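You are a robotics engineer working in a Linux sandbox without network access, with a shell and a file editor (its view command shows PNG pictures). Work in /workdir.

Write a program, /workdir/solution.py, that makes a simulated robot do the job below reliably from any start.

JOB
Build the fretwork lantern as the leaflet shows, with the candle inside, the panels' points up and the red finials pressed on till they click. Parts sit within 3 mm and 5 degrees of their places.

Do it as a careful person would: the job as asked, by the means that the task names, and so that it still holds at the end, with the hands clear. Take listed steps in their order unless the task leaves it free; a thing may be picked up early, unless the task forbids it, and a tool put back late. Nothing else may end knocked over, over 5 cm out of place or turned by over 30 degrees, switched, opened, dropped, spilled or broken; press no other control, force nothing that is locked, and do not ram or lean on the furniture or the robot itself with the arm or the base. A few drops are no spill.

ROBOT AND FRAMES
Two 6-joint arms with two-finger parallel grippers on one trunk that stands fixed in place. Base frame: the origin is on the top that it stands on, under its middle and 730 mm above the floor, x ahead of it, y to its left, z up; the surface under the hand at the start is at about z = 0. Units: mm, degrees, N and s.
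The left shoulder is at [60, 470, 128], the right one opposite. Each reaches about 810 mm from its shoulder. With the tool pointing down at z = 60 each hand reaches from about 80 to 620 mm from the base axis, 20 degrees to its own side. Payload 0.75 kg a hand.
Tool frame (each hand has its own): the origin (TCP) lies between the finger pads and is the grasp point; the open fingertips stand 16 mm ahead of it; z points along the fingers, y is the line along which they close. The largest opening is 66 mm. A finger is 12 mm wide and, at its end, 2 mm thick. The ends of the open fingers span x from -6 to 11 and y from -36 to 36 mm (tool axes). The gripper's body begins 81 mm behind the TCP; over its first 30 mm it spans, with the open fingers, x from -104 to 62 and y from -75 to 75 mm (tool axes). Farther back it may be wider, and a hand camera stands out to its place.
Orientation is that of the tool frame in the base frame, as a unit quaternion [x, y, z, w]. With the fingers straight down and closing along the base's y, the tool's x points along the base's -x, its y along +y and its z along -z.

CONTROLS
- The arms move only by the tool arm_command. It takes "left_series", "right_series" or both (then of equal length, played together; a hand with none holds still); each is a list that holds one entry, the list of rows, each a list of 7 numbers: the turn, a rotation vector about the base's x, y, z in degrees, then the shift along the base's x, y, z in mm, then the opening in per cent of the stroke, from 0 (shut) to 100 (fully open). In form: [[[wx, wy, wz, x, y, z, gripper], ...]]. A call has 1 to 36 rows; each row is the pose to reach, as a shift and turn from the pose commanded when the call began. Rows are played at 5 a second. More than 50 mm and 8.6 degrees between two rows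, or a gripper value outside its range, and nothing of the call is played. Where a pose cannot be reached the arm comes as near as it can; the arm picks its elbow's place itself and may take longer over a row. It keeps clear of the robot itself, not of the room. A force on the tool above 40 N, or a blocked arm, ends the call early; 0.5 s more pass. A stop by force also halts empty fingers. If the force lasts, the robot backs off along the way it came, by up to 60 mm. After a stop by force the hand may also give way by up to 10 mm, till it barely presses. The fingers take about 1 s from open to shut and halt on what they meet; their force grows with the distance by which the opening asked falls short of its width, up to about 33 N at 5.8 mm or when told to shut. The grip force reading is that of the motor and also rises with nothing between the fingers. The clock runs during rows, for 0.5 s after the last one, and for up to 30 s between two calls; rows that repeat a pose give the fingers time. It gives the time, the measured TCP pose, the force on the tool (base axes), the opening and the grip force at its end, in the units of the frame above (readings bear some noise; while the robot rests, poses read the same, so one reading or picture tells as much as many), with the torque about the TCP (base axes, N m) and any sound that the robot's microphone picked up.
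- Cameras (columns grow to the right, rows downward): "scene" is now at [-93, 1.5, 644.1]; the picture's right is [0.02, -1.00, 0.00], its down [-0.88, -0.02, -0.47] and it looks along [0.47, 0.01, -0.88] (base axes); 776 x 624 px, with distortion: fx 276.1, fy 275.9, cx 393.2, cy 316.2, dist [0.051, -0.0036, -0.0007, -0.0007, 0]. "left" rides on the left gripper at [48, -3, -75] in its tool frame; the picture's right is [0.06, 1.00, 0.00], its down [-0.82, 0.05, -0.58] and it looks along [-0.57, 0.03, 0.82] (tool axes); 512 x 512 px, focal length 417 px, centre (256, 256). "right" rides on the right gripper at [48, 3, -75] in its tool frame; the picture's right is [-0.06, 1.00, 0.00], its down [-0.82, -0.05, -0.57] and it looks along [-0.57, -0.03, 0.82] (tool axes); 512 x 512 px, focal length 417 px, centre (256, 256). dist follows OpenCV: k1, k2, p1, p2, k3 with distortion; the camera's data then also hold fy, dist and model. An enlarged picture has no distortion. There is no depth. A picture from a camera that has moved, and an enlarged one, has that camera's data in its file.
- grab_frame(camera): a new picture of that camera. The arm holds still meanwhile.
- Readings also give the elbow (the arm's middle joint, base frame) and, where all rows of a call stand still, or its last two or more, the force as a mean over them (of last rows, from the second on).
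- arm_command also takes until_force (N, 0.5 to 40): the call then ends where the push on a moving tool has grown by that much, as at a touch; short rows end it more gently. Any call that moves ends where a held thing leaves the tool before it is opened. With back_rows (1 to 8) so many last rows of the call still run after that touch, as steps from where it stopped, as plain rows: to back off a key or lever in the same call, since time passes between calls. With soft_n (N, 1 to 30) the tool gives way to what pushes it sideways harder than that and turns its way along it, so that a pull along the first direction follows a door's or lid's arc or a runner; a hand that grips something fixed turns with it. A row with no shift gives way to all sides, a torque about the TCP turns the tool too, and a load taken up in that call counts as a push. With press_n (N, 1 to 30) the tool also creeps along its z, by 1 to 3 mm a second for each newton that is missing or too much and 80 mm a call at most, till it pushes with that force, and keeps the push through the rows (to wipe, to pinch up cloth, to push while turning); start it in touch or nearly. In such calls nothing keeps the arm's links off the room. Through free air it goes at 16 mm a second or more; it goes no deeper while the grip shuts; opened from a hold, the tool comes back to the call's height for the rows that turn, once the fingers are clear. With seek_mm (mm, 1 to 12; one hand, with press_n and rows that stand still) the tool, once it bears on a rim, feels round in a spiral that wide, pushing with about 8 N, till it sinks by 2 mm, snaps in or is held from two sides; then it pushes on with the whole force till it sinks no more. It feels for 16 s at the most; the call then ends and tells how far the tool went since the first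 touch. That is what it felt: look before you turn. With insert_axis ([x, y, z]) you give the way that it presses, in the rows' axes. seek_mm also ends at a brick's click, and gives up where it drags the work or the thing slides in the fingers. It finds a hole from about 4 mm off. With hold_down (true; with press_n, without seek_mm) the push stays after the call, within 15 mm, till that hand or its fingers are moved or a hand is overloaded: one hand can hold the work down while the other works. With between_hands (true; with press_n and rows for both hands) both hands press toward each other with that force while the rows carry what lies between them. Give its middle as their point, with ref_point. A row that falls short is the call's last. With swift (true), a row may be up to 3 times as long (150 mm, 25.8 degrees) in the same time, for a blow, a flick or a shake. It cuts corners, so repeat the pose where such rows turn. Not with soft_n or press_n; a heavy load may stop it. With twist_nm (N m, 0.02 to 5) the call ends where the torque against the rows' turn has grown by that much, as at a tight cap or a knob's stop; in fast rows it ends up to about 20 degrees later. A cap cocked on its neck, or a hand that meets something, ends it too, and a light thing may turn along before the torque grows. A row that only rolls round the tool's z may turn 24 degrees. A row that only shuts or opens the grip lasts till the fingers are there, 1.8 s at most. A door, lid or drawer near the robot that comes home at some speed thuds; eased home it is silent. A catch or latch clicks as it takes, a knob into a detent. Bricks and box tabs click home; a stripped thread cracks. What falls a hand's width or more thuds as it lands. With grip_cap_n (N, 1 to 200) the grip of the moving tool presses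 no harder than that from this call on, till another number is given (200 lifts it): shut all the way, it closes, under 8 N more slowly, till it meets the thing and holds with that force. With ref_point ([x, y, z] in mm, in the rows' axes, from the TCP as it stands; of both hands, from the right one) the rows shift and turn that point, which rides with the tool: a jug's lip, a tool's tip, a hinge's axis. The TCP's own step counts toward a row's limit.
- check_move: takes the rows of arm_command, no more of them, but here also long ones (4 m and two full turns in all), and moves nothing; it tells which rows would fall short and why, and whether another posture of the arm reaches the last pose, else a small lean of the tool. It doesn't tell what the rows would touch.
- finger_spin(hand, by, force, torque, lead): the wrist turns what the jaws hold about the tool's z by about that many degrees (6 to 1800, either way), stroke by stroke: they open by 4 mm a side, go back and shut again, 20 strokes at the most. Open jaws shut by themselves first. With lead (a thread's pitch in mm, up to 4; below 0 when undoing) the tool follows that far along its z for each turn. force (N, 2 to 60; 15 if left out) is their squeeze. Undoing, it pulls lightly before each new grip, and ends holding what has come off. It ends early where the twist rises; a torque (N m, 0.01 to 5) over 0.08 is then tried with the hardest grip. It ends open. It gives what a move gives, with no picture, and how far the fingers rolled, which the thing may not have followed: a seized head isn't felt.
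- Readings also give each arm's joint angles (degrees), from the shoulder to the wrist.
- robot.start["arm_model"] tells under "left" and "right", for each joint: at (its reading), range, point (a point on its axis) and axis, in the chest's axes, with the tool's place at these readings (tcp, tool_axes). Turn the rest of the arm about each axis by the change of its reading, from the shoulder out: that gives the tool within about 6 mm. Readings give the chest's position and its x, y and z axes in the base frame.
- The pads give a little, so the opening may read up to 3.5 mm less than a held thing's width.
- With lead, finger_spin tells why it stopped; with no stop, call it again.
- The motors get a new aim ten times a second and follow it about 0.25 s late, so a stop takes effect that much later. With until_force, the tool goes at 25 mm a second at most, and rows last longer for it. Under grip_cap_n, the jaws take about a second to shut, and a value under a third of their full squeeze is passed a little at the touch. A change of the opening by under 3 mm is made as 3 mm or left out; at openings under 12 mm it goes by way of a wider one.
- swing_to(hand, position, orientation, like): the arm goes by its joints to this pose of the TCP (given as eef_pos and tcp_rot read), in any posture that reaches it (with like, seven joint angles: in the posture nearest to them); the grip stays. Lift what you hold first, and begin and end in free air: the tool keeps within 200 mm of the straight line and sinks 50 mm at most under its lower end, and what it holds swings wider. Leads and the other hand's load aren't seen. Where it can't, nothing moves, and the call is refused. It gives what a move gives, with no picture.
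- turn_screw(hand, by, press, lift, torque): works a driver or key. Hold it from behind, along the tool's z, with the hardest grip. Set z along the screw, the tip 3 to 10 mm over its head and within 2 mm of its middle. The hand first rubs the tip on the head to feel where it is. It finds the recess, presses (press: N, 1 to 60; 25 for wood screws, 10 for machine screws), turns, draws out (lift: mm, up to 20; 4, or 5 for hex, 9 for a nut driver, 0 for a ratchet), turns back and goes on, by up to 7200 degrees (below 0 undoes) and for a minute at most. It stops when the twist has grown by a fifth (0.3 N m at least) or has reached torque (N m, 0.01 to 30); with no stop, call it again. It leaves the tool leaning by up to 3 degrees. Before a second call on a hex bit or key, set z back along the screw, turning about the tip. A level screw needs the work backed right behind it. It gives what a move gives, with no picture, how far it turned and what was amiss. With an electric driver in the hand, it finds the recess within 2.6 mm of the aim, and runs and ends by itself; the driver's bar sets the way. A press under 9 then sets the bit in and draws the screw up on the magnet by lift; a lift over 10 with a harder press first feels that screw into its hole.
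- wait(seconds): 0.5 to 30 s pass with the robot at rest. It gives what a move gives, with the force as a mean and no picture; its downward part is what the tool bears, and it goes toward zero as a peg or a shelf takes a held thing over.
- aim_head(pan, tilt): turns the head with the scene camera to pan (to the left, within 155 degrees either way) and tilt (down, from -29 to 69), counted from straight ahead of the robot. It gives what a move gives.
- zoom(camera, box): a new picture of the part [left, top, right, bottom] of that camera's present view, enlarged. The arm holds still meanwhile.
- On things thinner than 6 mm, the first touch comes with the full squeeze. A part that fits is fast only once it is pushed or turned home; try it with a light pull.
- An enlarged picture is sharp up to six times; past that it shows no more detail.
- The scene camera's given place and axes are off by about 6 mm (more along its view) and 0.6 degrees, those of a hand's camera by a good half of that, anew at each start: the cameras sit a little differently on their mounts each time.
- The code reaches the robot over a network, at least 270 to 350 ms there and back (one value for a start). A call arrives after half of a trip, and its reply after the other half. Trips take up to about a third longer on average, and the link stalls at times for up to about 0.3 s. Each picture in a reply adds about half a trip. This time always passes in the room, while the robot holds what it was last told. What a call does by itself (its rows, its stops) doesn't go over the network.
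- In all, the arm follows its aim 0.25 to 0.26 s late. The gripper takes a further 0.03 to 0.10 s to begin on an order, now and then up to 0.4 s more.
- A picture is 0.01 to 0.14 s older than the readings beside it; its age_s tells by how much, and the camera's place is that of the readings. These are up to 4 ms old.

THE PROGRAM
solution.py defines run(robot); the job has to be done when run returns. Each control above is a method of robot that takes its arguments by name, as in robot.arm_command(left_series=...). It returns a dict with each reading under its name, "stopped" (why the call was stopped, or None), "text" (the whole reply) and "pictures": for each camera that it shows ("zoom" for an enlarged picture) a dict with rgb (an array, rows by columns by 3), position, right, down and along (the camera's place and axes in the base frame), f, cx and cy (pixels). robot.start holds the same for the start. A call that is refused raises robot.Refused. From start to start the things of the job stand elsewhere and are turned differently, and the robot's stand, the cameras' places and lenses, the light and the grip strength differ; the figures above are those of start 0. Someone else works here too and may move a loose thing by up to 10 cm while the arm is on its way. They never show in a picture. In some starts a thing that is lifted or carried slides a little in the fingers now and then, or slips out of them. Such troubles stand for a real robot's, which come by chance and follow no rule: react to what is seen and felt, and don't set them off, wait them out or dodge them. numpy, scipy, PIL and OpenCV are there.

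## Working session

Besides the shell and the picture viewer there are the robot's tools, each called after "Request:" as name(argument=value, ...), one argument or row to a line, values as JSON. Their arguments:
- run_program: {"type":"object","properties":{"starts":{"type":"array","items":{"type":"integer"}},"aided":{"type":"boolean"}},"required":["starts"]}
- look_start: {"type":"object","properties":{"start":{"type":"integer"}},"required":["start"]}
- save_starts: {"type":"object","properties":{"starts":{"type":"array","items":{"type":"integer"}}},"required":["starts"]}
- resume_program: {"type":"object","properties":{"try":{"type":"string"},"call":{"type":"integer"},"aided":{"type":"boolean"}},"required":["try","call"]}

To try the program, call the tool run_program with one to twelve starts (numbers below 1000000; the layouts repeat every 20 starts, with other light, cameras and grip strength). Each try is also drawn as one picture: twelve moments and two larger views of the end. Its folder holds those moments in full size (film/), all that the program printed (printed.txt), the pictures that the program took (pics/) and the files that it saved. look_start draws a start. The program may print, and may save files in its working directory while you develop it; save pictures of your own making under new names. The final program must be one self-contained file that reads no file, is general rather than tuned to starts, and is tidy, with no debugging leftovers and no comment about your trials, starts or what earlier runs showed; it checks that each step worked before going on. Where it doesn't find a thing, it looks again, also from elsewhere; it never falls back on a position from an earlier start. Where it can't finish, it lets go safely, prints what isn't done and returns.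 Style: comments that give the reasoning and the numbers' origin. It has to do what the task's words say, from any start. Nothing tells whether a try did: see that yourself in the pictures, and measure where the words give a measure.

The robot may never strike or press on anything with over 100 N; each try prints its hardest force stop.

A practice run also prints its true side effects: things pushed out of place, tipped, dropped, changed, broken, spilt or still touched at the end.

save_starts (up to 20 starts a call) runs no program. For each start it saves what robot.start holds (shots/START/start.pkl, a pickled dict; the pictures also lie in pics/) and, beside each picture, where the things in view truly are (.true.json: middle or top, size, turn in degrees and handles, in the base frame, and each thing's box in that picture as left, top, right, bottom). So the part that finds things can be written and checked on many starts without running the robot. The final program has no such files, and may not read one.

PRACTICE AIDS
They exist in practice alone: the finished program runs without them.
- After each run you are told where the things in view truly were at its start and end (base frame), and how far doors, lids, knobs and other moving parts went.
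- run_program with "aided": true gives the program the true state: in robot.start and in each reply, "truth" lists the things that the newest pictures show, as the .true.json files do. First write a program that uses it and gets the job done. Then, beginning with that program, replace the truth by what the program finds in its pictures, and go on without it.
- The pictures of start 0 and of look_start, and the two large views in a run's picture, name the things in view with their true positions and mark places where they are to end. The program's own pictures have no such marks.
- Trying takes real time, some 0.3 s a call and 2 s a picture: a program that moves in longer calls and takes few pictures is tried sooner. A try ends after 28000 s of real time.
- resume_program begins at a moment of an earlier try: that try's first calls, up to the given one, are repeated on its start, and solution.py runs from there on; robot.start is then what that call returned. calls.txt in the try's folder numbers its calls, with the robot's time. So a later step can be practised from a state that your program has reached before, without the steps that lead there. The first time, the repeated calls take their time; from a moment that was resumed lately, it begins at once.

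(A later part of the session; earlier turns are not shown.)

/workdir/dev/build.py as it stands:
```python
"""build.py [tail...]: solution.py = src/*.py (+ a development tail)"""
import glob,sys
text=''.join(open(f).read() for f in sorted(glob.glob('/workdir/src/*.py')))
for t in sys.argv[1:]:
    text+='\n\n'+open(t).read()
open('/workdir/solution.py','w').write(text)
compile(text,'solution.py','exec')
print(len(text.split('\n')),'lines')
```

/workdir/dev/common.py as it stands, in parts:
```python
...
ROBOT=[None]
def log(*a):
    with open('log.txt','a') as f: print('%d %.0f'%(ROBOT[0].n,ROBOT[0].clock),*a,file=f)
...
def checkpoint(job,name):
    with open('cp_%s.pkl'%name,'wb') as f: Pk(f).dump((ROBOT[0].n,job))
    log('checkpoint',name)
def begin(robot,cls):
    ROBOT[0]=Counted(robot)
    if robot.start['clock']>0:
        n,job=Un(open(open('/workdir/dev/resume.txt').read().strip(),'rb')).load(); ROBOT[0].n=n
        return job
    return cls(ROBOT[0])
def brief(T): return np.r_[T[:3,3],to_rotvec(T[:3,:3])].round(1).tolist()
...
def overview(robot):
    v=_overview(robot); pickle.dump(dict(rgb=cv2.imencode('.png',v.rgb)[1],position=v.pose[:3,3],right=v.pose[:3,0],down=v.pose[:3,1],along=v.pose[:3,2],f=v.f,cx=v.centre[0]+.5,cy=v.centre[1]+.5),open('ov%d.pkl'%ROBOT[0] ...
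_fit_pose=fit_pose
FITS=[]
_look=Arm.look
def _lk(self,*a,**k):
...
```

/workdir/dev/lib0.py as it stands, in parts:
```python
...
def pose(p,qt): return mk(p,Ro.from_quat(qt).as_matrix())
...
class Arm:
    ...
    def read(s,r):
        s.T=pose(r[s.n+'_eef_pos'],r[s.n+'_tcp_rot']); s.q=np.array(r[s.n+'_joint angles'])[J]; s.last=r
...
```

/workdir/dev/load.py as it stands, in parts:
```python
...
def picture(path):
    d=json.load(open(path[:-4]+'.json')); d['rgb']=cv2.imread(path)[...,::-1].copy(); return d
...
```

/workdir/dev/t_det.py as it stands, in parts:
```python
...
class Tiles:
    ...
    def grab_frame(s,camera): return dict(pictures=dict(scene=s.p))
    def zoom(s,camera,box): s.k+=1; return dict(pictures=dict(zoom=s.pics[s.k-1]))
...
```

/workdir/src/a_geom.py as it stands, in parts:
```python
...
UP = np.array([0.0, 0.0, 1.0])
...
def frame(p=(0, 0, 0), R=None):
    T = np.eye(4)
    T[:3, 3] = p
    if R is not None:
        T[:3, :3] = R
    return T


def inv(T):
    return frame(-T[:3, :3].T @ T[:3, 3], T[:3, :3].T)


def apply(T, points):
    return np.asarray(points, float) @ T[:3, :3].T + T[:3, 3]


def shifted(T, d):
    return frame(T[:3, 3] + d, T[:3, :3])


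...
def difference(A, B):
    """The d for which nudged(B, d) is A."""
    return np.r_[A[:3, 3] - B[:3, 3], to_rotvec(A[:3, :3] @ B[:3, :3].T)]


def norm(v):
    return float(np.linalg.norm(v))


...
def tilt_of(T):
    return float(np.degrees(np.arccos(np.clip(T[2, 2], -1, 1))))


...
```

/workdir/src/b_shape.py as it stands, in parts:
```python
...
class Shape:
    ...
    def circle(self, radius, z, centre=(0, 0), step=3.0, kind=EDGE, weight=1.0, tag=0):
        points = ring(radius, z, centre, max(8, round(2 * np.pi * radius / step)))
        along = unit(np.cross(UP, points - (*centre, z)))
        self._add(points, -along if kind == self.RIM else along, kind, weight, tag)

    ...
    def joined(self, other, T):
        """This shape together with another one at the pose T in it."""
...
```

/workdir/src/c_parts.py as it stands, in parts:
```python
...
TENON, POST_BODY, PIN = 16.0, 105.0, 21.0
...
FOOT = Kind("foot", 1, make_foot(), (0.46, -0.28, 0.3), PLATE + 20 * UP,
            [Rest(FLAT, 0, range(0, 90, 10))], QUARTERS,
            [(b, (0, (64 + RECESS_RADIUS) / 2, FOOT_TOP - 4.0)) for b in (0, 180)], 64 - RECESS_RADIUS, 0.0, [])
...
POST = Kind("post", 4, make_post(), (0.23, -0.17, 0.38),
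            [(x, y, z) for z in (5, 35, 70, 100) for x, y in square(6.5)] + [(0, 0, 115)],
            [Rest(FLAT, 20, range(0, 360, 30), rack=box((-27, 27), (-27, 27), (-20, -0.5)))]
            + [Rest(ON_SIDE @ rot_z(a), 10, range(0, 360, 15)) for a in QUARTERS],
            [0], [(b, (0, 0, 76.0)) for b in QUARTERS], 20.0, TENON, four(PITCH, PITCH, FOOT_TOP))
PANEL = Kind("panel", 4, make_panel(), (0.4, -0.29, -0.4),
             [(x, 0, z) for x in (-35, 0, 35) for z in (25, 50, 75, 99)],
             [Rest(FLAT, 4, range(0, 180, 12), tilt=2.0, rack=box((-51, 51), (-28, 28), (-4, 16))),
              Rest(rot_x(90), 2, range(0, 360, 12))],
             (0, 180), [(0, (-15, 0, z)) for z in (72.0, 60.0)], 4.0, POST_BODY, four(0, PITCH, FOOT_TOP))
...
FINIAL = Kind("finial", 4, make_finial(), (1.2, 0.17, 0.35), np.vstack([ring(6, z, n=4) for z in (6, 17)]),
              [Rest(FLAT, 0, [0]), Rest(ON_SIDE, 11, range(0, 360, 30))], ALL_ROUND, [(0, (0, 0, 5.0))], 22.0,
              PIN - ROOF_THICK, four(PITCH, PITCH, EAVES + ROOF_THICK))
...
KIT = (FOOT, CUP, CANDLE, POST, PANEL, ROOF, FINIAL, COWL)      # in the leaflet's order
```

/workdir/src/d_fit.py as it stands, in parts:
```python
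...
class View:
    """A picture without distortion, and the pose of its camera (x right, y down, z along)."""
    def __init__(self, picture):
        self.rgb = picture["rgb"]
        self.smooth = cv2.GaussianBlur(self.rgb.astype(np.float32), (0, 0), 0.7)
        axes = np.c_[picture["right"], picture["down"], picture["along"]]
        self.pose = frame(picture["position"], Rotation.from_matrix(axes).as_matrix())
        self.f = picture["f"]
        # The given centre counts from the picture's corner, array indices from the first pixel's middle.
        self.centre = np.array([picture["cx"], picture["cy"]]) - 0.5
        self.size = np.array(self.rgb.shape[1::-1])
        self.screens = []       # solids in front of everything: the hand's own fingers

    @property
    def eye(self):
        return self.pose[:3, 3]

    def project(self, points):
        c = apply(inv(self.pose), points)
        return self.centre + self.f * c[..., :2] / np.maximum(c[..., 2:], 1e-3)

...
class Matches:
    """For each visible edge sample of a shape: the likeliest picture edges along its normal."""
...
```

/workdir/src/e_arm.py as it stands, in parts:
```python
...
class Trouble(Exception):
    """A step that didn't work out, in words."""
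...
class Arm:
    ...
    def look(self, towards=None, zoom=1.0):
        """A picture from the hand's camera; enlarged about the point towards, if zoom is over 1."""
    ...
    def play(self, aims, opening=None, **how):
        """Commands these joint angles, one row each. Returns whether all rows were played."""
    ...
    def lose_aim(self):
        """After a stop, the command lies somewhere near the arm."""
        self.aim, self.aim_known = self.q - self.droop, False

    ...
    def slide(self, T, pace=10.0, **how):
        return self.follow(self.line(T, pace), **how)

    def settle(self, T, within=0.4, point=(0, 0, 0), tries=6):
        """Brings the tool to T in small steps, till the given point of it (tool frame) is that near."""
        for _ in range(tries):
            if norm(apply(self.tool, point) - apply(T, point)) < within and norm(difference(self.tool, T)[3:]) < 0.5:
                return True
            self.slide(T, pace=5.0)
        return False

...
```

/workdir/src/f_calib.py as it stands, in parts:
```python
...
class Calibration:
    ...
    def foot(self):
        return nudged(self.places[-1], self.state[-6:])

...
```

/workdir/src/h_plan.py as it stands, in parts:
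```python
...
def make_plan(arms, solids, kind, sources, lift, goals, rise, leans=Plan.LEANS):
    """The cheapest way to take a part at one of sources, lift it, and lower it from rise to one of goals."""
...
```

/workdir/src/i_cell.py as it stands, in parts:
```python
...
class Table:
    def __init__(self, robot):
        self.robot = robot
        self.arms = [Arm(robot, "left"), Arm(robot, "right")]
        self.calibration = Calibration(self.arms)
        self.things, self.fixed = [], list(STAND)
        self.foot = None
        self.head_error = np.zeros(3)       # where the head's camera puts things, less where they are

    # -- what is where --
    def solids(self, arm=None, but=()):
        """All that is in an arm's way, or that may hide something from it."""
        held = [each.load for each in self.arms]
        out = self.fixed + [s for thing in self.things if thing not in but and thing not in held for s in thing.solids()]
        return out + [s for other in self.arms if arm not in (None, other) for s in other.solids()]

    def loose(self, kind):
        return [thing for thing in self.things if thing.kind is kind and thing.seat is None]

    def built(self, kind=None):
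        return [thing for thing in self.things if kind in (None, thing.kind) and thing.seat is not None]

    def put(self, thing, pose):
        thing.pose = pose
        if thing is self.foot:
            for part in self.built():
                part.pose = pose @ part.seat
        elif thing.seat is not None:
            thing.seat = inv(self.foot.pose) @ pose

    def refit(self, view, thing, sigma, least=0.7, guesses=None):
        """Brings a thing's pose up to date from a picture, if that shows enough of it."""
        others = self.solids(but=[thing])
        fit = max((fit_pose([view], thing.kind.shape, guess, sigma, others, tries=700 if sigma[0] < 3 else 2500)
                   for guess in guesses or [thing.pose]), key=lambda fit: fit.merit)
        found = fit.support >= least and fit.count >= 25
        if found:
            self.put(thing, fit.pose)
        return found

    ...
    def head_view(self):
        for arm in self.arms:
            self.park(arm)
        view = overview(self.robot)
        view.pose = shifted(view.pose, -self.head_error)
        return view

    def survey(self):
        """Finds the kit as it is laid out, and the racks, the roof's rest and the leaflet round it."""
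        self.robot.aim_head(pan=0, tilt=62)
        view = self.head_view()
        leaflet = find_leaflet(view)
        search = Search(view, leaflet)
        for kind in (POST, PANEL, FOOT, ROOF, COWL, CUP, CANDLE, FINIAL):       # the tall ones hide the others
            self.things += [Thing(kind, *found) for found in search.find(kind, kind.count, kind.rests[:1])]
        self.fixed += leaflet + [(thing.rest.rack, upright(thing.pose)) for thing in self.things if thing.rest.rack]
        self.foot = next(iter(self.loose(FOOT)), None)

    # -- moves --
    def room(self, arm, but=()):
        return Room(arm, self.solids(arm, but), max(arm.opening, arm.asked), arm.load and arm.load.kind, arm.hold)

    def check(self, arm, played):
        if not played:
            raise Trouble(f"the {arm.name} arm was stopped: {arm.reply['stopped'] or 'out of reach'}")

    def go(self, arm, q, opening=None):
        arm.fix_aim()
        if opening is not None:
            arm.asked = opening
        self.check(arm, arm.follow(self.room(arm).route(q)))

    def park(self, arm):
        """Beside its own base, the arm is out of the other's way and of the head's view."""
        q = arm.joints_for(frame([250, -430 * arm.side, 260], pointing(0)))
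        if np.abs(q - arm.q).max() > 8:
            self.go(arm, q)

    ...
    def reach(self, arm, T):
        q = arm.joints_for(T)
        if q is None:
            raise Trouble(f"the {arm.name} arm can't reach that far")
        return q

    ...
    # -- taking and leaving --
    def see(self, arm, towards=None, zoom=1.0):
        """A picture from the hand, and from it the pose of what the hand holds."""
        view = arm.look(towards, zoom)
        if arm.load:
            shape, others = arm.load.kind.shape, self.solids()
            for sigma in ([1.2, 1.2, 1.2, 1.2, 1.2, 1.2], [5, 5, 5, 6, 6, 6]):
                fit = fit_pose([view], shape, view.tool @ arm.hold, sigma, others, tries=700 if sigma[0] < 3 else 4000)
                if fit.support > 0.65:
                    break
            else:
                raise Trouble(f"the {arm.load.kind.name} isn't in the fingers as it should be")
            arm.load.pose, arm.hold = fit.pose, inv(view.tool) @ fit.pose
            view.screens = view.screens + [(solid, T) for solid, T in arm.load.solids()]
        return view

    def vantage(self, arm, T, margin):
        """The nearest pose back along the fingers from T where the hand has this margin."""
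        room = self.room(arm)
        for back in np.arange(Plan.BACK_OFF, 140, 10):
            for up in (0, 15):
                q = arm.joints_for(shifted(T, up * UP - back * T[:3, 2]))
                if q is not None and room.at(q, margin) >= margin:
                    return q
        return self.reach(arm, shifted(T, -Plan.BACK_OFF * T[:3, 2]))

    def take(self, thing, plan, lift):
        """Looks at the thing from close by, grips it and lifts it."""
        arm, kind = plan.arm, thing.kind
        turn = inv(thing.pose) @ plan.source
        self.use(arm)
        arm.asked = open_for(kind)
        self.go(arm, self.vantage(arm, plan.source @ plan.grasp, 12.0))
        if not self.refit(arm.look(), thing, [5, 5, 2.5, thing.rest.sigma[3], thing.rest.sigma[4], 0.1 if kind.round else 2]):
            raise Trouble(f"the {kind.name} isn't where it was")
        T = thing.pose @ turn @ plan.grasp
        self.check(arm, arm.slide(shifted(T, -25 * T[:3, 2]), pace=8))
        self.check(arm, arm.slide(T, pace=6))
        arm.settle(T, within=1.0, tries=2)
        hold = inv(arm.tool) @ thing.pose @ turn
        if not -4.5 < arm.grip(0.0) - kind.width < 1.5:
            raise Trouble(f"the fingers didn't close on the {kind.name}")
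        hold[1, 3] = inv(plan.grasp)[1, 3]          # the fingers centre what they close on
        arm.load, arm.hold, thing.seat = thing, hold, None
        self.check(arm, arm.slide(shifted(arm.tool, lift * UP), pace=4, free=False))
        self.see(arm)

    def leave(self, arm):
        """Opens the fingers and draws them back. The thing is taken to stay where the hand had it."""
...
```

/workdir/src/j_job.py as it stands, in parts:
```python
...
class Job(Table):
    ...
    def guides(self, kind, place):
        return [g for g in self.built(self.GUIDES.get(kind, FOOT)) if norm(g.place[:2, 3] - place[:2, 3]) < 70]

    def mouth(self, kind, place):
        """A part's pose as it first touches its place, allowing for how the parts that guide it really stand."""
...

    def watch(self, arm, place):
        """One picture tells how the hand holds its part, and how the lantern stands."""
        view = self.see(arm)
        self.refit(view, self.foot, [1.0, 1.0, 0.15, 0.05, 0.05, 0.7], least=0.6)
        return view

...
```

View /tmp/a.png

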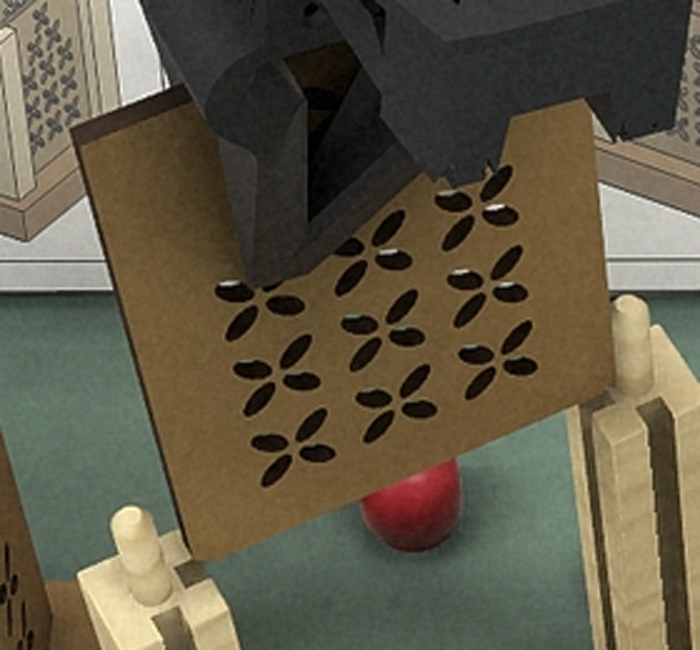

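```bash
cd /workdir && python3 - <<'E'
p='src/d_fit.py'; s=open(p).read()
s=s.replace('''        self.screens = []       # solids in front of everything: the hand's own fingers

''','''        self.tool = frame()     # the pose of the hand that the camera rides on
        self.screens = []       # the parts of the robot that are in the picture

    def correct(self, C):
        """Moves the camera, and the robot with it."""
        self.pose, self.tool = C @ self.pose, C @ self.tool
        self.screens = [(solid, C @ T) for solid, T in self.screens]

''')
open(p,'w').write(s)

p='src/i_cell.py'; s=open(p).read()
s=s.replace('''        self.head_error = np.zeros(3)       # where the head's camera puts things, less where they are
''','''        self.head = None        # a picture of the head's whole view, with the camera's pose as calibrated
''')
s=s.replace('''    def refit(self, view, thing, sigma, least=0.7, guesses=None):
        """Brings a thing's pose up to date from a picture, if that shows enough of it."""
        others = self.solids(but=[thing])
        fit = max((fit_pose([view], thing''','''    def refit(self, views, thing, sigma, least=0.7, guesses=None):
        """Brings a thing's pose up to date from pictures, if they show enough of it."""
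        others = self.solids(but=[thing]) + [s for arm in self.arms if arm.load for s in arm.load.solids()]
        fit = max((fit_pose(views, thing''')
s=s.replace('''        view = overview(self.robot)
        view.pose = shifted(view.pose, -self.head_error)
        return view
''','''        view = overview(self.robot)
        view.pose = self.head.pose
        return view

    def head_shot(self, point):
        """The sharpest picture that the head can give of what is round a point."""
        middle, half = self.head.project(point), self.head.size / 12
        middle = np.clip(middle, half, self.head.size - half)
        view = View(self.robot.zoom(camera="scene", box=np.r_[middle - half, middle + half].tolist())["pictures"]["zoom"])
        view.pose = self.head.pose
        view.screens = [s for arm in self.arms for s in arm.solids()]
        return view

    def calibrate_head(self):
        """The arms have measured the foot; the head's camera, good to 6 mm and 0.6 degrees, is made to agree."""
        for arm in self.arms:
            self.park(arm)
        view, J = self.head_shot(self.foot.pose[:3, 3]), np.eye(6)
        J[:3, 3:] = np.radians(np.cross(np.eye(3), self.foot.pose[:3, 3] - view.eye)).T
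        spread = J @ np.diag([5, 5, 7, 0.5, 0.5, 0.5]) ** 2 @ J.T
        fit = fit_pose([view], FOOT.shape, self.foot.pose, spread, self.solids(but=[self.foot]), tries=4000)
        if fit.support > 0.7:
            self.head.correct(self.foot.pose @ inv(fit.pose))
''')
s=s.replace('''        self.robot.aim_head(pan=0, tilt=62)
''','''        self.robot.aim_head(pan=0, tilt=62)
        self.head = View(self.robot.grab_frame(camera="scene")["pictures"]["scene"])
''')
old=s[s.index('    def see(self, arm'):s.index('    def vantage(')]
s=s.replace(old,'''    def see_load(self, arm, views):
        """Finds how the hand holds its part. The first picture is the hand's own."""
        thing, tool = arm.load, views[0].tool
        for sigma in ([1.2, 1.2, 1.2, 1.2, 1.2, 1.2], [5, 5, 5, 6, 6, 6]):
            fit = fit_pose(views, thing.kind.shape, tool @ arm.hold, sigma, self.solids(), 700 if sigma[0] < 3 else 4000)
            if fit.support > 0.7:
                thing.pose, arm.hold = fit.pose, inv(tool) @ fit.pose
                return
        raise Trouble(f"the {thing.kind.name} isn't in the fingers as it should be")

''')
s=s.replace("self.refit(arm.look(), thing,","self.refit([arm.look()], thing,").replace("        self.see(arm)\n","        self.see_load(arm, [arm.look()])\n")
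open(p,'w').write(s)

p='src/j_job.py'; s=open(p).read()
old=s[s.index('    def watch('):]
s=s.replace(old,'''    def watch(self, arm, kind, place):
        """Pictures from the hand and from the head tell how the lantern stands and how the hand holds its part.
        What is left of each camera's error is taken out by fitting the lantern in its picture."""
        frame_parts = [part for part in self.built() if KIT.index(part.kind) < KIT.index(kind) and not part.kind.round]
        lantern = FOOT.shape
        for part in frame_parts:
            lantern = lantern.joined(part.kind.shape, part.seat)
        views = [arm.look(), self.head_shot(apply(self.foot.pose @ place, 0.5 * kind.entry * UP))]
        others = self.solids(but=[self.foot] + frame_parts)
        if arm.load:
            arm.load.pose = views[0].tool @ arm.hold
            others += arm.load.solids()
        fit = fit_pose(views[1:], lantern, self.foot.pose, [1.5, 1.5, 0.03, 0.02, 0.02, 1.0], others, tries=500)
        if fit.support > 0.6 and fit.count > 40:
            self.put(self.foot, fit.pose)
        for view in views:
            fit = fit_pose([view], lantern, self.foot.pose, [0.6, 0.6, 0.4, 0.1, 0.1, 0.15], others, tries=300)
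            if fit.support > 0.6 and fit.count > 20:
                view.correct(self.foot.pose @ inv(fit.pose))
        if arm.load:
            self.see_load(arm, views)
            for guide in self.guides(kind, place):
                self.refit(views, guide, [0.3, 0.3, 0.1, 0.3, 0.3, 0.1 if guide.kind.round else 0.7])
        return views

    def fit_in(self, arm, place, turn):
        """Lowers the held part into its place. The arm lands within about half a millimetre of its aim, which
        is all the play there is, so it touches down lightly, looks, and tries again with the miss taken out."""
        thing, kind = arm.load, arm.load.kind
        point = [0, 0, -TENON if kind is POST else 0]
        view = self.watch(arm, kind, place)[0]
        bias = apply(arm.tool @ arm.hold, point) - apply(thing.pose, point)

        def tool_for(P, up):
            return shifted(P @ turn, up * UP + bias) @ inv(arm.hold)

        for attempt in range(12):
            self.check(arm, arm.slide(tool_for(self.mouth(kind, place), self.HOVER), pace=4))
            ok = arm.settle(tool_for(self.mouth(kind, place), self.HOVER), 0.7, apply(arm.hold, point), tries=3)
            self.check(arm, arm.slide(tool_for(self.mouth(kind, place), -4.5), pace=1.5, free=False))
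            self.watch(arm, kind, place)
            miss = apply(thing.pose, point) - apply(self.mouth(kind, place), point)
            log(kind.name, 'try', attempt, ok, 'miss', miss, 'turn', difference(thing.pose, self.mouth(kind, place) @ turn)[3:], 'F', arm.reply[arm.name + '_wrist_force'], 'reg', apply(arm.tool @ arm.hold, point) - apply(thing.pose, point), 'guides', [difference(g.seat, g.place) for g in self.guides(kind, place)])
            if miss[2] < -2.0:
                break
            bias[:2] -= 0.5 * np.clip(miss[:2], -2.0, 2.0)
            self.check(arm, arm.slide(shifted(arm.tool, self.HOVER * UP), pace=3, free=False))
        else:
            raise Trouble(f"the {kind.name} won't go into its place")
        bias = apply(arm.tool @ arm.hold, point) - apply(thing.pose, point)
        for push in (3.0, 7.0, 12.0):
            self.check(arm, arm.slide(tool_for(self.foot.pose @ place, -push), pace=3, free=False))
            self.watch(arm, kind, place)
            d = difference(thing.pose, self.foot.pose @ place @ turn)
            log(kind.name, 'push', push, d, 'F', arm.reply[arm.name + '_wrist_force'])
            if d[2] < 0.9:
                break

    def install(self, kind, place):
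        rise = kind.entry + (PIN if kind is PANEL else 0) + 12
        options = []
        for thing in self.loose(kind):
            lift = 28 if thing.rest.rack else 12
            plan = make_plan(self.arms, lambda arm: self.solids(but=[thing]), kind, [thing.pose], lift,
                             [self.foot.pose @ place], rise)
            if plan:
                options.append((plan.cost, thing, plan, lift))
        if not options:
            raise Trouble(f"neither arm can bring a {kind.name} to its place")
        _, thing, plan, lift = min(options, key=lambda option: option[0])
        arm, turn = plan.arm, inv(self.foot.pose @ place) @ plan.goal
        log(kind.name, 'plan', arm.name, round(plan.cost, 1), 'lean', round(180 - tilt_of(plan.grasp)), brief(thing.pose), brief(plan.goal))
        self.take(thing, plan, lift)
        log('hold', difference(arm.hold, inv(plan.grasp)), arm.opening)
        self.go(arm, self.reach(arm, shifted(self.mouth(kind, place) @ turn, 10 * UP) @ inv(arm.hold)))
        self.fit_in(arm, place, turn)
        if kind is FINIAL:
            checkpoint(self, 'press%d' % len(self.built(FINIAL)))
            for force in (10, 20, 30):
                arm.play([arm.aim] * 10, press_n=force, insert_axis=[0, 0, -1])
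                self.watch(arm, kind, place)
                log('press', force, difference(thing.pose, self.foot.pose @ place @ turn), arm.reply[arm.name + '_wrist_force'], arm.hold[:3, 3])
            arm.lose_aim()
            arm.slide(shifted(arm.tool, 20 * UP), free=False, rest=0)
        self.leave(arm)
        thing.place, thing.pose = place, thing.pose @ inv(turn)
        thing.seat = inv(self.foot.pose) @ thing.pose
        found = self.refit(self.watch(arm, kind, place), thing, [1, 1, 1, 1, 1, 0.1 if kind.round else 1])
        log(kind.name, 'left at', found, difference(thing.seat, place))
''')
open(p,'w').write(s)

p='dev/common.py'; s=open(p).read()
old=s[s.index('_look=Arm.look'):]
s=s.replace(old,'''_vi=View.__init__
def _v(self,p):
    _vi(self,p); self.n=ROBOT[0].n
View.__init__=_v
DRAW=[True]
def fit_pose(views,shape,guess,sigma,others=(),tries=1500):
    f=_fit_pose(views,shape,guess,sigma,others,tries)
    if views[0].rgb.shape[1]<1000:
        name=next((k.name for k in KIT if k.shape is shape),'lantern'); each=[]
        for v in views:
            m=Matches(v,shape,f.pose,others,np.eye(6)*1e-3)
            if not m.count: each.append('-'); continue
            hit=((np.abs(m.offset)<2*np.hypot(.55,.1*m.scale)[:,None])&(m.strength>.25)).any(axis=1)
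            each.append('%d:%d/%d'%(v.n,hit.sum(),m.count))
            if not DRAW[0] or (name=='lantern' and sigma[2]<.1): continue
            if not hasattr(v,'drawn'): v.drawn=cv2.resize(v.rgb,None,fx=1.5,fy=1.5,interpolation=cv2.INTER_CUBIC)
            for u,h in zip(m.uv,hit): cv2.circle(v.drawn,tuple(int(x) for x in np.round(((u+.5)*1.5-.5)*16)),16,(0,255,255) if h else (255,0,255),-1,cv2.LINE_AA,4)
            os.makedirs('fit',exist_ok=True); cv2.imwrite('fit/%04d.jpg'%v.n,v.drawn[...,::-1])
        with open('fits.txt','a') as o: print(views[0].n,name,'%.2f'%f.support,*each,'moved',difference(f.pose,guess),'sd',f.sigma,file=o)
    return f
''')
open(p,'w').write(s)
E
cat > dev/t_rest.py <<'E'
def run(robot):
    job=begin(robot,Job); L,R=job.arms; r=job.robot
    if not hasattr(job,'head'):
        job.head=View(r.grab_frame(camera='scene')['pictures']['scene']); p=job.head.pose
        job.calibrate_head(); log('head',difference(job.head.pose,p))
    for kind in KIT[1:]:
        for k,place in enumerate(kind.seats):
            if not any(norm(t.place-place)<1.5 for t in job.built(kind)):
                job.install(kind,place); checkpoint(job,kind.name+str(k))
                if kind is FINIAL: return
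E
python3 dev/build.py dev/common.py dev/t_rest.py
```

```text
1609 lines
```

Request:
resume_program(
  try="022_start0",
  call=210,
)

```text
start 0: the program crashed; ended at 793 s after 152 calls; force stops 0; side effects: lantern panel is still touched; picture: runs/024_start0/film.png
truly, at the start (base frame, mm): lantern foot middle [220.0, 24.0, 11.0], turned 168.0 degrees; grooved post middle [173.0, 336.0, 75.0], turned 0.0 degrees; fretwork panel middle [303.0, 322.0, 56.0], turned 0.0 degrees; grooved post middle [173.0, 282.0, 75.0], turned 90.0 degrees; fretwork panel middle [303.0, 268.0, 56.0], turned 0.0 degrees; grooved post middle [173.0, 228.0, 75.0], turned -90.0 degrees; fretwork panel middle [303.0, 218.0, 56.0], turned 0.0 degrees; grooved post middle [173.0, 174.0, 75.0], turned 0.0 degrees; fretwork panel middle [303.0, 168.0, 56.0], turned 0.0 degrees; brass candle cup middle [429.0, -285.0, 7.0], turned 40.0 degrees; votive candle middle [160.0, -102.0, 20.0], turned -34.0 degrees; lantern roof middle [348.0, -155.0, 17.0], turned -90.0 degrees; brass cowl middle [40.0, -316.0, 20.0], turned -137.0 degrees; wooden finial middle [341.0, -352.0, 12.0], turned -132.0 degrees; wooden finial middle [384.0, 98.0, 12.0], turned -40.0 degrees; wooden finial middle [362.0, 46.0, 12.0], turned -123.0 degrees
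truly, at the end (base frame, mm): lantern foot middle [258.0, 60.0, 11.0], turned -151.0 degrees; grooved post middle [276.0, 122.0, 77.0], turned 29.0 degrees; fretwork panel middle [299.0, 81.0, 74.0], turned -62.0 degrees; grooved post middle [195.0, 78.0, 77.0], turned 118.0 degrees; fretwork panel middle [237.0, 100.0, 74.0], turned -151.0 degrees; grooved post middle [320.0, 41.0, 77.0], turned -61.0 degrees; fretwork panel middle [215.0, 33.0, 185.0], turned -59.0 degrees; grooved post middle [240.0, -3.0, 77.0], turned -151.0 degrees; fretwork panel middle [303.0, 168.0, 56.0], turned 0.0 degrees; brass candle cup middle [258.0, 60.0, 24.0], turned 115.0 degrees; votive candle middle [258.0, 61.0, 40.0], turned -66.0 degrees; lantern roof middle [348.0, -155.0, 17.0], turned -90.0 degrees; brass cowl middle [40.0, -316.0, 20.0], turned -137.0 degrees; wooden finial middle [341.0, -352.0, 12.0], turned -132.0 degrees; wooden finial middle [384.0, 98.0, 12.0], turned -40.0 degrees; wooden finial middle [249.0, -114.0, 12.0], turned 161.0 degrees
Traceback (most recent call last):
  File "solution.py", line 1607, in run
    job.install(kind,place); checkpoint(job,kind.name+str(k))
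    ~~~~~~~~~~~^^^^^^^^^^^^
  File "solution.py", line 1520, in install
    self.fit_in(arm, place, turn)
    ~~~~~~~~~~~^^^^^^^^^^^^^^^^^^
  File "solution.py", line 1493, in fit_in
    raise Trouble(f"the {kind.name} won't go into its place")
<run_path>.Trouble: the panel won't go into its place
```

```bash
cd /workdir && cat runs/024_start0/log.txt | sed 's/array//g' | cut -c1-300; head -40 runs/024_start0/fits.txt
```

```text
213 494 head [0. 0. 0. 0. 0. 0.]
213 494 panel plan left 0.2 lean 10 [306.5, 326.8, 4.0, -2.2, -0.6, -0.4] [296.4, 84.7, 22.1, -0.0, 0.1, -60.7]
220 508 hold [ 1.12 -0.61  0.08 -0.01  1.09 -0.24] 2.7
230 528 panel try 0 False miss [ 1.5  -1.44 -3.81] turn [-0.22 -0.32 -0.1 ] F [1.0, -1.5, -0.5] reg [0.44 0.35 0.48] guides [([ 0.83, -0.2 ,  0.07,  0.09, -0.28,  0.74]), ([0.25, 0.28, 0.32, 0.13, 0.03, 0.17])]
234 540 panel push 3.0 [ 0.31  0.03  0.31  0.07 -0.1  -0.3 ] F [-0.7, 1.8, -1.4]
238 546 panel left at True [-0.17  0.4  -1.05 -0.14 -0.38 -0.19]
238 546 checkpoint panel0
238 546 panel plan left 0.3 lean 10 [303.4, 273.8, 4.0, 1.9, 0.2, -0.0] [233.8, 102.4, 22.2, -0.1, 0.1, -150.7]
246 565 hold [-1.32 -0.45  1.56 -0.1   0.8  -0.28] 2.7
257 588 panel try 0 False miss [ 1.03 -0.34 -4.68] turn [ 0.22 -0.03  0.12] F [1.1, -1.6, 0.2] reg [0.01 0.46 0.01] guides [([ 0.5 , -0.15, -0.04,  0.02, -0.26,  0.27]), ([ 0.34, -0.49, -0.42,  0.79, -0.43,  0.27])]
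261 600 panel push 3.0 [ 2.22  2.09  0.66 -0.08  0.07  0.2 ] F [0.3, -1.2, 4.2]
265 606 panel left at True [-0.87  2.74  0.9   0.09 -0.13  0.05]
265 606 checkpoint panel1
265 606 panel plan left 0.4 lean 10 [299.8, 221.5, 4.0, 1.4, 1.1, 0.3] [214.3, 37.2, 22.2, -0.0, 0.1, -60.8]
273 627 hold [-0.59 -0.87 -0.55  0.19 -0.6  -0.36] 2.7
280 641 panel try 0 True miss [ 0.99  0.12 -1.02] turn [-0.3  -0.32  0.09] F [-0.1, 0.3, -0.4] reg [-0.  0. -0.] guides [([-0.29, -0.62,  0.42, -0.36,  0.05, -1.13]), ([ 0.34, -0.49, -0.42,  0.79, -0.43,  0.27])]
288 656 panel try 1 False miss [ 1.23 -0.72 -1.68] turn [-0.69 -0.43  0.23] F [1.5, -3.7, 5.6] reg [-0. -0. -0.] guides [([-0.21, -0.69,  0.43, -0.28,  0.38, -1.24]), ([ 0.34, -0.49, -0.42,  0.79, -0.43,  0.27])]
296 670 panel try 2 False miss [-0.11 -1.48 -0.49] turn [-0.43 -0.29  0.02] F [0.9, -1.7, 2.1] reg [ 0. -0.  0.] guides [([-0.12, -0.79,  0.44, -0.36,  0.37, -1.63]), ([ 0.34, -0.49, -0.42,  0.79, -0.43,  0.27])]
302 681 panel try 3 True miss [-1.2  -1.76 -0.9 ] turn [-0.57 -0.48 -0.73] F [0.2, -1.6, 2.8] reg [2.2  0.82 0.28] guides [([ 0.02, -0.87,  0.45, -0.35,  0.24, -1.65]), ([ 0.34, -0.49, -0.42,  0.79, -0.43,  0.27])]
307 690 panel try 4 True miss [-1.31 -1.38 -0.98] turn [-0.76 -0.41 -0.11] F [1.1, -1.7, 1.3] reg [1.93 0.93 0.22] guides [([ 0.07, -0.95,  0.45, -0.37,  0.2 , -1.71]), ([ 0.34, -0.49, -0.42,  0.79, -0.43,  0.27])]
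315 704 panel try 5 False miss [ 2.08 -0.66 -1.2 ] turn [-0.71 -0.47  0.13] F [1.0, -0.4, 2.6] reg [0. 0. 0.] guides [([ 0.2 , -0.97,  0.46, -0.38,  0.07, -1.62]), ([ 0.34, -0.49, -0.42,  0.79, -0.43,  0.27])]
323 719 panel try 6 False miss [ 0.89  1.   -0.83] turn [-0.99 -0.47 -0.11] F [0.8, -3.5, 7.5] reg [ 0. -0.  0.] guides [([ 0.16, -0.93,  0.48, -0.41,  0.13, -1.81]), ([ 0.34, -0.49, -0.42,  0.79, -0.43,  0.27])]
331 734 panel try 7 False miss [-1.6   0.58  0.  ] turn [-0.37 -0.15 -0.13] F [0.0, -0.4, -0.2] reg [ 1.95  1.14 -0.  ] guides [([ 0.14, -0.97,  0.48, -0.42,  0.13, -1.82]), ([ 0.34, -0.49, -0.42,  0.79, -0.43,  0.27])]
337 745 panel try 8 True miss [ 0.81  0.21 -0.55] turn [-0.71 -0.32  0.05] F [0.3, 1.4, 0.1] reg [0. 0. 0.] guides [([ 0.16, -0.98,  0.49, -0.37,  0.1 , -1.87]), ([ 0.34, -0.49, -0.42,  0.79, -0.43,  0.27])]
345 759 panel try 9 False miss [ 0.44  0.44 -1.  ] turn [-0.44 -0.26 -0.15] F [-0.2, -1.1, 2.3] reg [ 0.  0. -0.] guides [([ 0.17, -1.  ,  0.5 , -0.39,  0.09, -1.91]), ([ 0.34, -0.49, -0.42,  0.79, -0.43,  0.27])]
353 774 panel try 10 False miss [ 0.53  1.34 -1.1 ] turn [-0.33 -0.3   0.03] F [-0.7, 0.1, 0.7] reg [ 0. -0.  0.] guides [([ 0.14, -1.05,  0.51, -0.41,  0.09, -1.82]), ([ 0.34, -0.49, -0.42,  0.79, -0.43,  0.27])]
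361 789 panel try 11 False miss [-1.99 -1.15 -0.3 ] turn [-0.57 -0.14 -0.02] F [1.1, -4.1, 6.1] reg [1.7  0.7  0.25] guides [([ 0.12, -1.02,  0.52, -0.4 ,  0.14, -1.77]), ([ 0.34, -0.49, -0.42,  0.79, -0.43,  0.27])]
213 foot 0.63 213:113/146 moved [-6.45 -2.86  7.97 -0.01  0.08 -0.43] sd [0.61 0.2  1.1  0.24 0.24 0.13]
215 panel 0.99 215:107/107 moved [-4.95 -5.85  0.42 -1.34 -0.72  0.88] sd [2.35 0.16 0.7  0.09 1.41 0.1 ]
220 panel 0.98 220:120/122 moved [-1.1  -0.6   0.18 -0.17  1.09  0.09] sd [0.14 0.12 0.72 0.07 0.09 0.06]
223 lantern 0.52 223:512/1001 moved [-1.66 -2.58  0.   -0.01 -0.01 -0.06] sd [0.07 0.04 0.03 0.02 0.02 0.03]
222 lantern 0.92 222:414/451 moved [ 0.05  0.15  0.49 -0.03 -0.01 -0.02] sd [0.09 0.1  0.15 0.05 0.05 0.04]
223 lantern 0.47 223:461/982 moved [-0.68 -0.57 -0.28 -0.12  0.01 -0.39] sd [0.17 0.07 0.24 0.04 0.06 0.03]
222 panel 0.85 222:120/123 223:87/122 moved [ 0.09  0.04 -0.56 -0.01  0.    0.05] sd [0.1  0.09 0.18 0.06 0.06 0.06]
222 post 0.84 222:80/90 223:190/230 moved [ 0.24 -0.56 -0.11 -0.19 -0.14  0.56] sd [0.16 0.09 0.09 0.06 0.09 0.25]
222 post 0.27 - 223:60/228 moved [-0.16  0.18 -0.01 -0.24 -0.09 -0.76] sd [0.22 0.13 0.1  0.11 0.14 0.47]
230 lantern 0.50 230:491/981 moved [-1.85 -0.62 -0.   -0.01 -0.01 -0.27] sd [0.07 0.04 0.03 0.02 0.02 0.03]
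229 lantern 0.90 229:376/419 moved [ 0.4   0.19  0.52 -0.07  0.02 -0.01] sd [0.09 0.1  0.17 0.05 0.05 0.04]
230 lantern 0.48 230:471/983 moved [-0.77 -0.29  0.33 -0.05 -0.03 -0.25] sd [0.17 0.07 0.24 0.04 0.06 0.03]
229 panel 0.86 229:111/121 230:84/107 moved [-0.02  0.06  0.11 -0.1  -0.07  0.03] sd [0.1  0.09 0.19 0.07 0.06 0.06]
229 post 0.85 229:78/90 230:194/230 moved [-0.04 -0.06 -0.07 -0.01  0.02 -0.09] sd [0.18 0.1  0.08 0.06 0.1  0.25]
229 post 0.30 - 230:74/238 moved [-0.31  0.07 -0.03 -0.01 -0.35 -0.82] sd [0.21 0.13 0.1  0.1  0.13 0.46]
234 lantern 0.54 234:429/803 moved [-1.72 -0.34 -0.   -0.01 -0.01 -0.03] sd [0.07 0.04 0.03 0.02 0.02 0.03]
233 lantern 0.82 233:127/153 moved [-0.11  0.55  0.43 -0.12  0.12  0.15] sd [0.1  0.11 0.12 0.05 0.05 0.08]
234 lantern 0.53 234:424/804 moved [-1.17 -0.22 -0.34 -0.   -0.15  0.01] sd [0.17 0.07 0.27 0.04 0.05 0.03]
233 panel 0.80 233:57/58 234:13/30 moved [-0.01 -0.01  0.64  0.06  0.02 -0.03] sd [0.6  1.05 0.33 0.55 0.28 0.11]
233 post 0.88 233:86/98 234:210/237 moved [-0.11  0.3  -0.02  0.1   0.07 -0.63] sd [0.15 0.09 0.08 0.05 0.08 0.21]
233 post 0.41 233:5/6 234:22/60 moved [-0.01  0.4   0.02  0.05  0.05 -0.5 ] sd [0.2  0.17 0.1  0.15 0.16 0.59]
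238 lantern 0.53 238:459/867 moved [-1.67 -0.51 -0.   -0.02 -0.02 -0.15] sd [0.07 0.04 0.03 0.02 0.02 0.03]
237 lantern 0.83 237:320/382 moved [-0.06 -0.06 -0.09 -0.03 -0.21  0.12] sd [0.08 0.09 0.09 0.05 0.04 0.05]
238 lantern 0.54 238:467/869 moved [-1.1  -0.5  -0.31 -0.08 -0.19 -0.11] sd [0.17 0.07 0.27 0.04 0.04 0.03]
237 panel 0.91 237:58/66 238:14/14 moved [ 0.07 -0.38 -1.66 -0.34 -0.08 -0.03] sd [0.69 0.64 0.36 0.61 0.48 0.12]
240 panel 0.92 240:83/90 moved [-4.65 -1.41  4.22  0.15 -1.11  0.27] sd [2.54 0.57 0.78 0.32 1.48 0.12]
246 panel 0.97 246:128/131 moved [ 1.36 -0.35 -2.17  0.23  0.79  0.26] sd [0.15 0.11 0.75 0.07 0.1  0.06]
250 lantern 0.51 250:380/737 moved [-1.66 -0.5  -0.   -0.02 -0.02 -0.12] sd [0.08 0.05 0.03 0.02 0.02 0.04]
249 lantern 0.93 249:362/390 moved [ 0.31  0.13  0.18 -0.13 -0.16 -0.14] sd [0.1  0.12 0.19 0.05 0.05 0.04]
250 lantern 0.49 250:359/736 moved [-0.5  -0.22  0.33 -0.1  -0.05 -0.08] sd [0.18 0.08 0.26 0.04 0.06 0.04]
249 panel 0.89 249:129/139 250:13/19 moved [-0.26 -0.11 -1.97  0.06  0.07  0.03] sd [0.13 0.11 0.14 0.07 0.1  0.06]
249 post 0.89 249:80/83 250:150/176 moved [-0.01 -0.02 -0.06 -0.1   0.01  0.23] sd [0.19 0.1  0.09 0.06 0.1  0.26]
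249 post 0.80 - 250:128/161 moved [-0.38 -0.39 -0.02 -0.07 -0.79  0.25] sd [0.25 0.13 0.1  0.08 0.14 0.34]
257 lantern 0.49 257:361/744 moved [-0.23 -0.05  0.    0.    0.   -0.03] sd [0.08 0.05 0.03 0.02 0.02 0.04]
256 lantern 0.90 256:305/337 moved [ 0.13  0.22  0.11 -0.09 -0.09 -0.11] sd [0.1  0.12 0.19 0.05 0.05 0.05]
257 lantern 0.48 257:361/744 moved [-0.37 -0.07  0.12  0.01  0.03 -0.03] sd [0.18 0.08 0.26 0.04 0.06 0.04]
256 panel 0.96 256:128/133 257:1/1 moved [ 0.19  0.03  0.06  0.02 -0.12  0.03] sd [0.38 0.26 0.21 0.14 0.21 0.06]
256 post 0.89 256:78/86 257:108/123 moved [ 0.01  0.04 -0.03 -0.02  0.   -0.07] sd [0.18 0.1  0.09 0.07 0.1  0.27]
256 post 0.87 - 257:131/151 moved [-0.03 -0.08  0.01 -0.04 -0.07  0.02] sd [0.25 0.12 0.1  0.08 0.14 0.33]
261 lantern 0.83 261:328/418 moved [-1.45 -2.6   0.    0.   -0.01 -0.26] sd [0.09 0.04 0.03 0.02 0.02 0.05]
```

View /workdir/runs/024_start0/fit/0213.jpg

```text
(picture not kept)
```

```bash
cd /workdir && python3 - <<'E'
p='src/i_cell.py'; s=open(p).read()
s=s.replace('''        fit = fit_pose([view], FOOT.shape, self.foot.pose, spread, self.solids(but=[self.foot]), tries=4000)
        if fit.support > 0.7:''','''        parts = self.built()
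        fit = fit_pose([view], self.lantern(parts), self.foot.pose, spread, self.solids(but=[self.foot] + parts), 4000)
        if fit.support > 0.6:''')
s=s.replace('''    def put(self, thing, pose):''','''    def lantern(self, parts):
        """The foot and these parts as one shape."""
        shape = FOOT.shape
        for part in parts:
            shape = shape.joined(part.kind.shape, part.seat)
        return shape

    def put(self, thing, pose):''')
open(p,'w').write(s)
p='src/j_job.py'; s=open(p).read()
s=s.replace('''        lantern = FOOT.shape
        for part in frame_parts:
            lantern = lantern.joined(part.kind.shape, part.seat)
''','''        lantern = self.lantern(frame_parts)
''')
open(p,'w').write(s)
E
python3 dev/build.py dev/common.py dev/t_rest.py
```

```text
1615 lines
```

Request:
resume_program(
  try="022_start0",
  call=210,
)

```text
start 0: the program crashed; ended at 494 s after 3 calls; force stops 0; side effects: none; picture: runs/025_start0/film.png
truly, at the start (base frame, mm): lantern foot middle [220.0, 24.0, 11.0], turned 168.0 degrees; grooved post middle [173.0, 336.0, 75.0], turned 0.0 degrees; fretwork panel middle [303.0, 322.0, 56.0], turned 0.0 degrees; grooved post middle [173.0, 282.0, 75.0], turned 90.0 degrees; fretwork panel middle [303.0, 268.0, 56.0], turned 0.0 degrees; grooved post middle [173.0, 228.0, 75.0], turned -90.0 degrees; fretwork panel middle [303.0, 218.0, 56.0], turned 0.0 degrees; grooved post middle [173.0, 174.0, 75.0], turned 0.0 degrees; fretwork panel middle [303.0, 168.0, 56.0], turned 0.0 degrees; brass candle cup middle [429.0, -285.0, 7.0], turned 40.0 degrees; votive candle middle [160.0, -102.0, 20.0], turned -34.0 degrees; lantern roof middle [348.0, -155.0, 17.0], turned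 -90.0 degrees; brass cowl middle [40.0, -316.0, 20.0], turned -137.0 degrees; wooden finial middle [341.0, -352.0, 12.0], turned -132.0 degrees; wooden finial middle [384.0, 98.0, 12.0], turned -40.0 degrees; wooden finial middle [362.0, 46.0, 12.0], turned -123.0 degrees
truly, at the end (base frame, mm): lantern foot middle [257.0, 60.0, 11.0], turned -151.0 degrees; grooved post middle [276.0, 122.0, 77.0], turned 29.0 degrees; fretwork panel middle [303.0, 322.0, 56.0], turned 0.0 degrees; grooved post middle [195.0, 78.0, 77.0], turned 119.0 degrees; fretwork panel middle [303.0, 268.0, 56.0], turned 0.0 degrees; grooved post middle [320.0, 41.0, 77.0], turned -61.0 degrees; fretwork panel middle [303.0, 218.0, 56.0], turned 0.0 degrees; grooved post middle [240.0, -3.0, 77.0], turned -151.0 degrees; fretwork panel middle [303.0, 168.0, 56.0], turned 0.0 degrees; brass candle cup middle [258.0, 60.0, 24.0], turned 115.0 degrees; votive candle middle [258.0, 61.0, 40.0], turned -66.0 degrees; lantern roof middle [348.0, -155.0, 17.0], turned -90.0 degrees; brass cowl middle [40.0, -316.0, 20.0], turned -137.0 degrees; wooden finial middle [341.0, -352.0, 12.0], turned -132.0 degrees; wooden finial middle [384.0, 98.0, 12.0], turned -40.0 degrees; wooden finial middle [249.0, -114.0, 12.0], turned 161.0 degrees
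Traceback (most recent call last):
  File "solution.py", line 1609, in run
    job.calibrate_head(); log('head',difference(job.head.pose,p))
    ~~~~~~~~~~~~~~~~~~^^
  File "solution.py", line 1314, in calibrate_head
    fit = fit_pose([view], self.lantern(parts), self.foot.pose, spread, self.solids(but=[self.foot] + parts), 4000)
  File "solution.py", line 1597, in fit_pose
    if not DRAW[0] or (name=='lantern' and sigma[2]<.1): continue
                                           ^^^^^^^^^^^
ValueError: The truth value of an array with more than one element is ambiguous. Use a.any() or a.all()
```

```bash
cd /workdir && sed -i "s/name=='lantern' and sigma\[2\]<.1/name=='lantern' and np.ndim(sigma)==1 and sigma[2]<.1/" dev/common.py && python3 dev/build.py dev/common.py dev/t_rest.py
```

```text
1615 lines
```

Request:
resume_program(
  try="022_start0",
  call=210,
)

```text
start 0: the program ran to its end; ended at 912 s after 206 calls; force stops 0; side effects: none; picture: runs/026_start0/film.png
truly, at the start (base frame, mm): lantern foot middle [220.0, 24.0, 11.0], turned 168.0 degrees; grooved post middle [173.0, 336.0, 75.0], turned 0.0 degrees; fretwork panel middle [303.0, 322.0, 56.0], turned 0.0 degrees; grooved post middle [173.0, 282.0, 75.0], turned 90.0 degrees; fretwork panel middle [303.0, 268.0, 56.0], turned 0.0 degrees; grooved post middle [173.0, 228.0, 75.0], turned -90.0 degrees; fretwork panel middle [303.0, 218.0, 56.0], turned 0.0 degrees; grooved post middle [173.0, 174.0, 75.0], turned 0.0 degrees; fretwork panel middle [303.0, 168.0, 56.0], turned 0.0 degrees; brass candle cup middle [429.0, -285.0, 7.0], turned 40.0 degrees; votive candle middle [160.0, -102.0, 20.0], turned -34.0 degrees; lantern roof middle [348.0,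 -155.0, 17.0], turned -90.0 degrees; brass cowl middle [40.0, -316.0, 20.0], turned -137.0 degrees; wooden finial middle [341.0, -352.0, 12.0], turned -132.0 degrees; wooden finial middle [384.0, 98.0, 12.0], turned -40.0 degrees; wooden finial middle [362.0, 46.0, 12.0], turned -123.0 degrees
truly, at the end (base frame, mm): lantern foot middle [258.0, 58.0, 11.0], turned -151.0 degrees; grooved post middle [277.0, 121.0, 77.0], turned 28.0 degrees; fretwork panel middle [299.0, 81.0, 74.0], turned -61.0 degrees; grooved post middle [196.0, 77.0, 77.0], turned 118.0 degrees; grooved post middle [321.0, 40.0, 77.0], turned -61.0 degrees; fretwork panel middle [217.0, 37.0, 74.0], turned -62.0 degrees; grooved post middle [240.0, -4.0, 77.0], turned -152.0 degrees; fretwork panel middle [281.0, 18.0, 74.0], turned 28.0 degrees; brass candle cup middle [258.0, 59.0, 24.0], turned 114.0 degrees; votive candle middle [259.0, 60.0, 40.0], turned -66.0 degrees; lantern roof middle [258.0, 59.0, 132.0], turned -152.0 degrees; brass cowl middle [40.0, -316.0, 20.0], turned -137.0 degrees; wooden finial middle [341.0, -352.0, 12.0], turned -132.0 degrees; wooden finial middle [321.0, 40.0, 149.0], turned -137.0 degrees; wooden finial middle [362.0, 46.0, 12.0], turned -123.0 degrees; wooden finial middle [249.0, -114.0, 12.0], turned 161.0 degrees
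```

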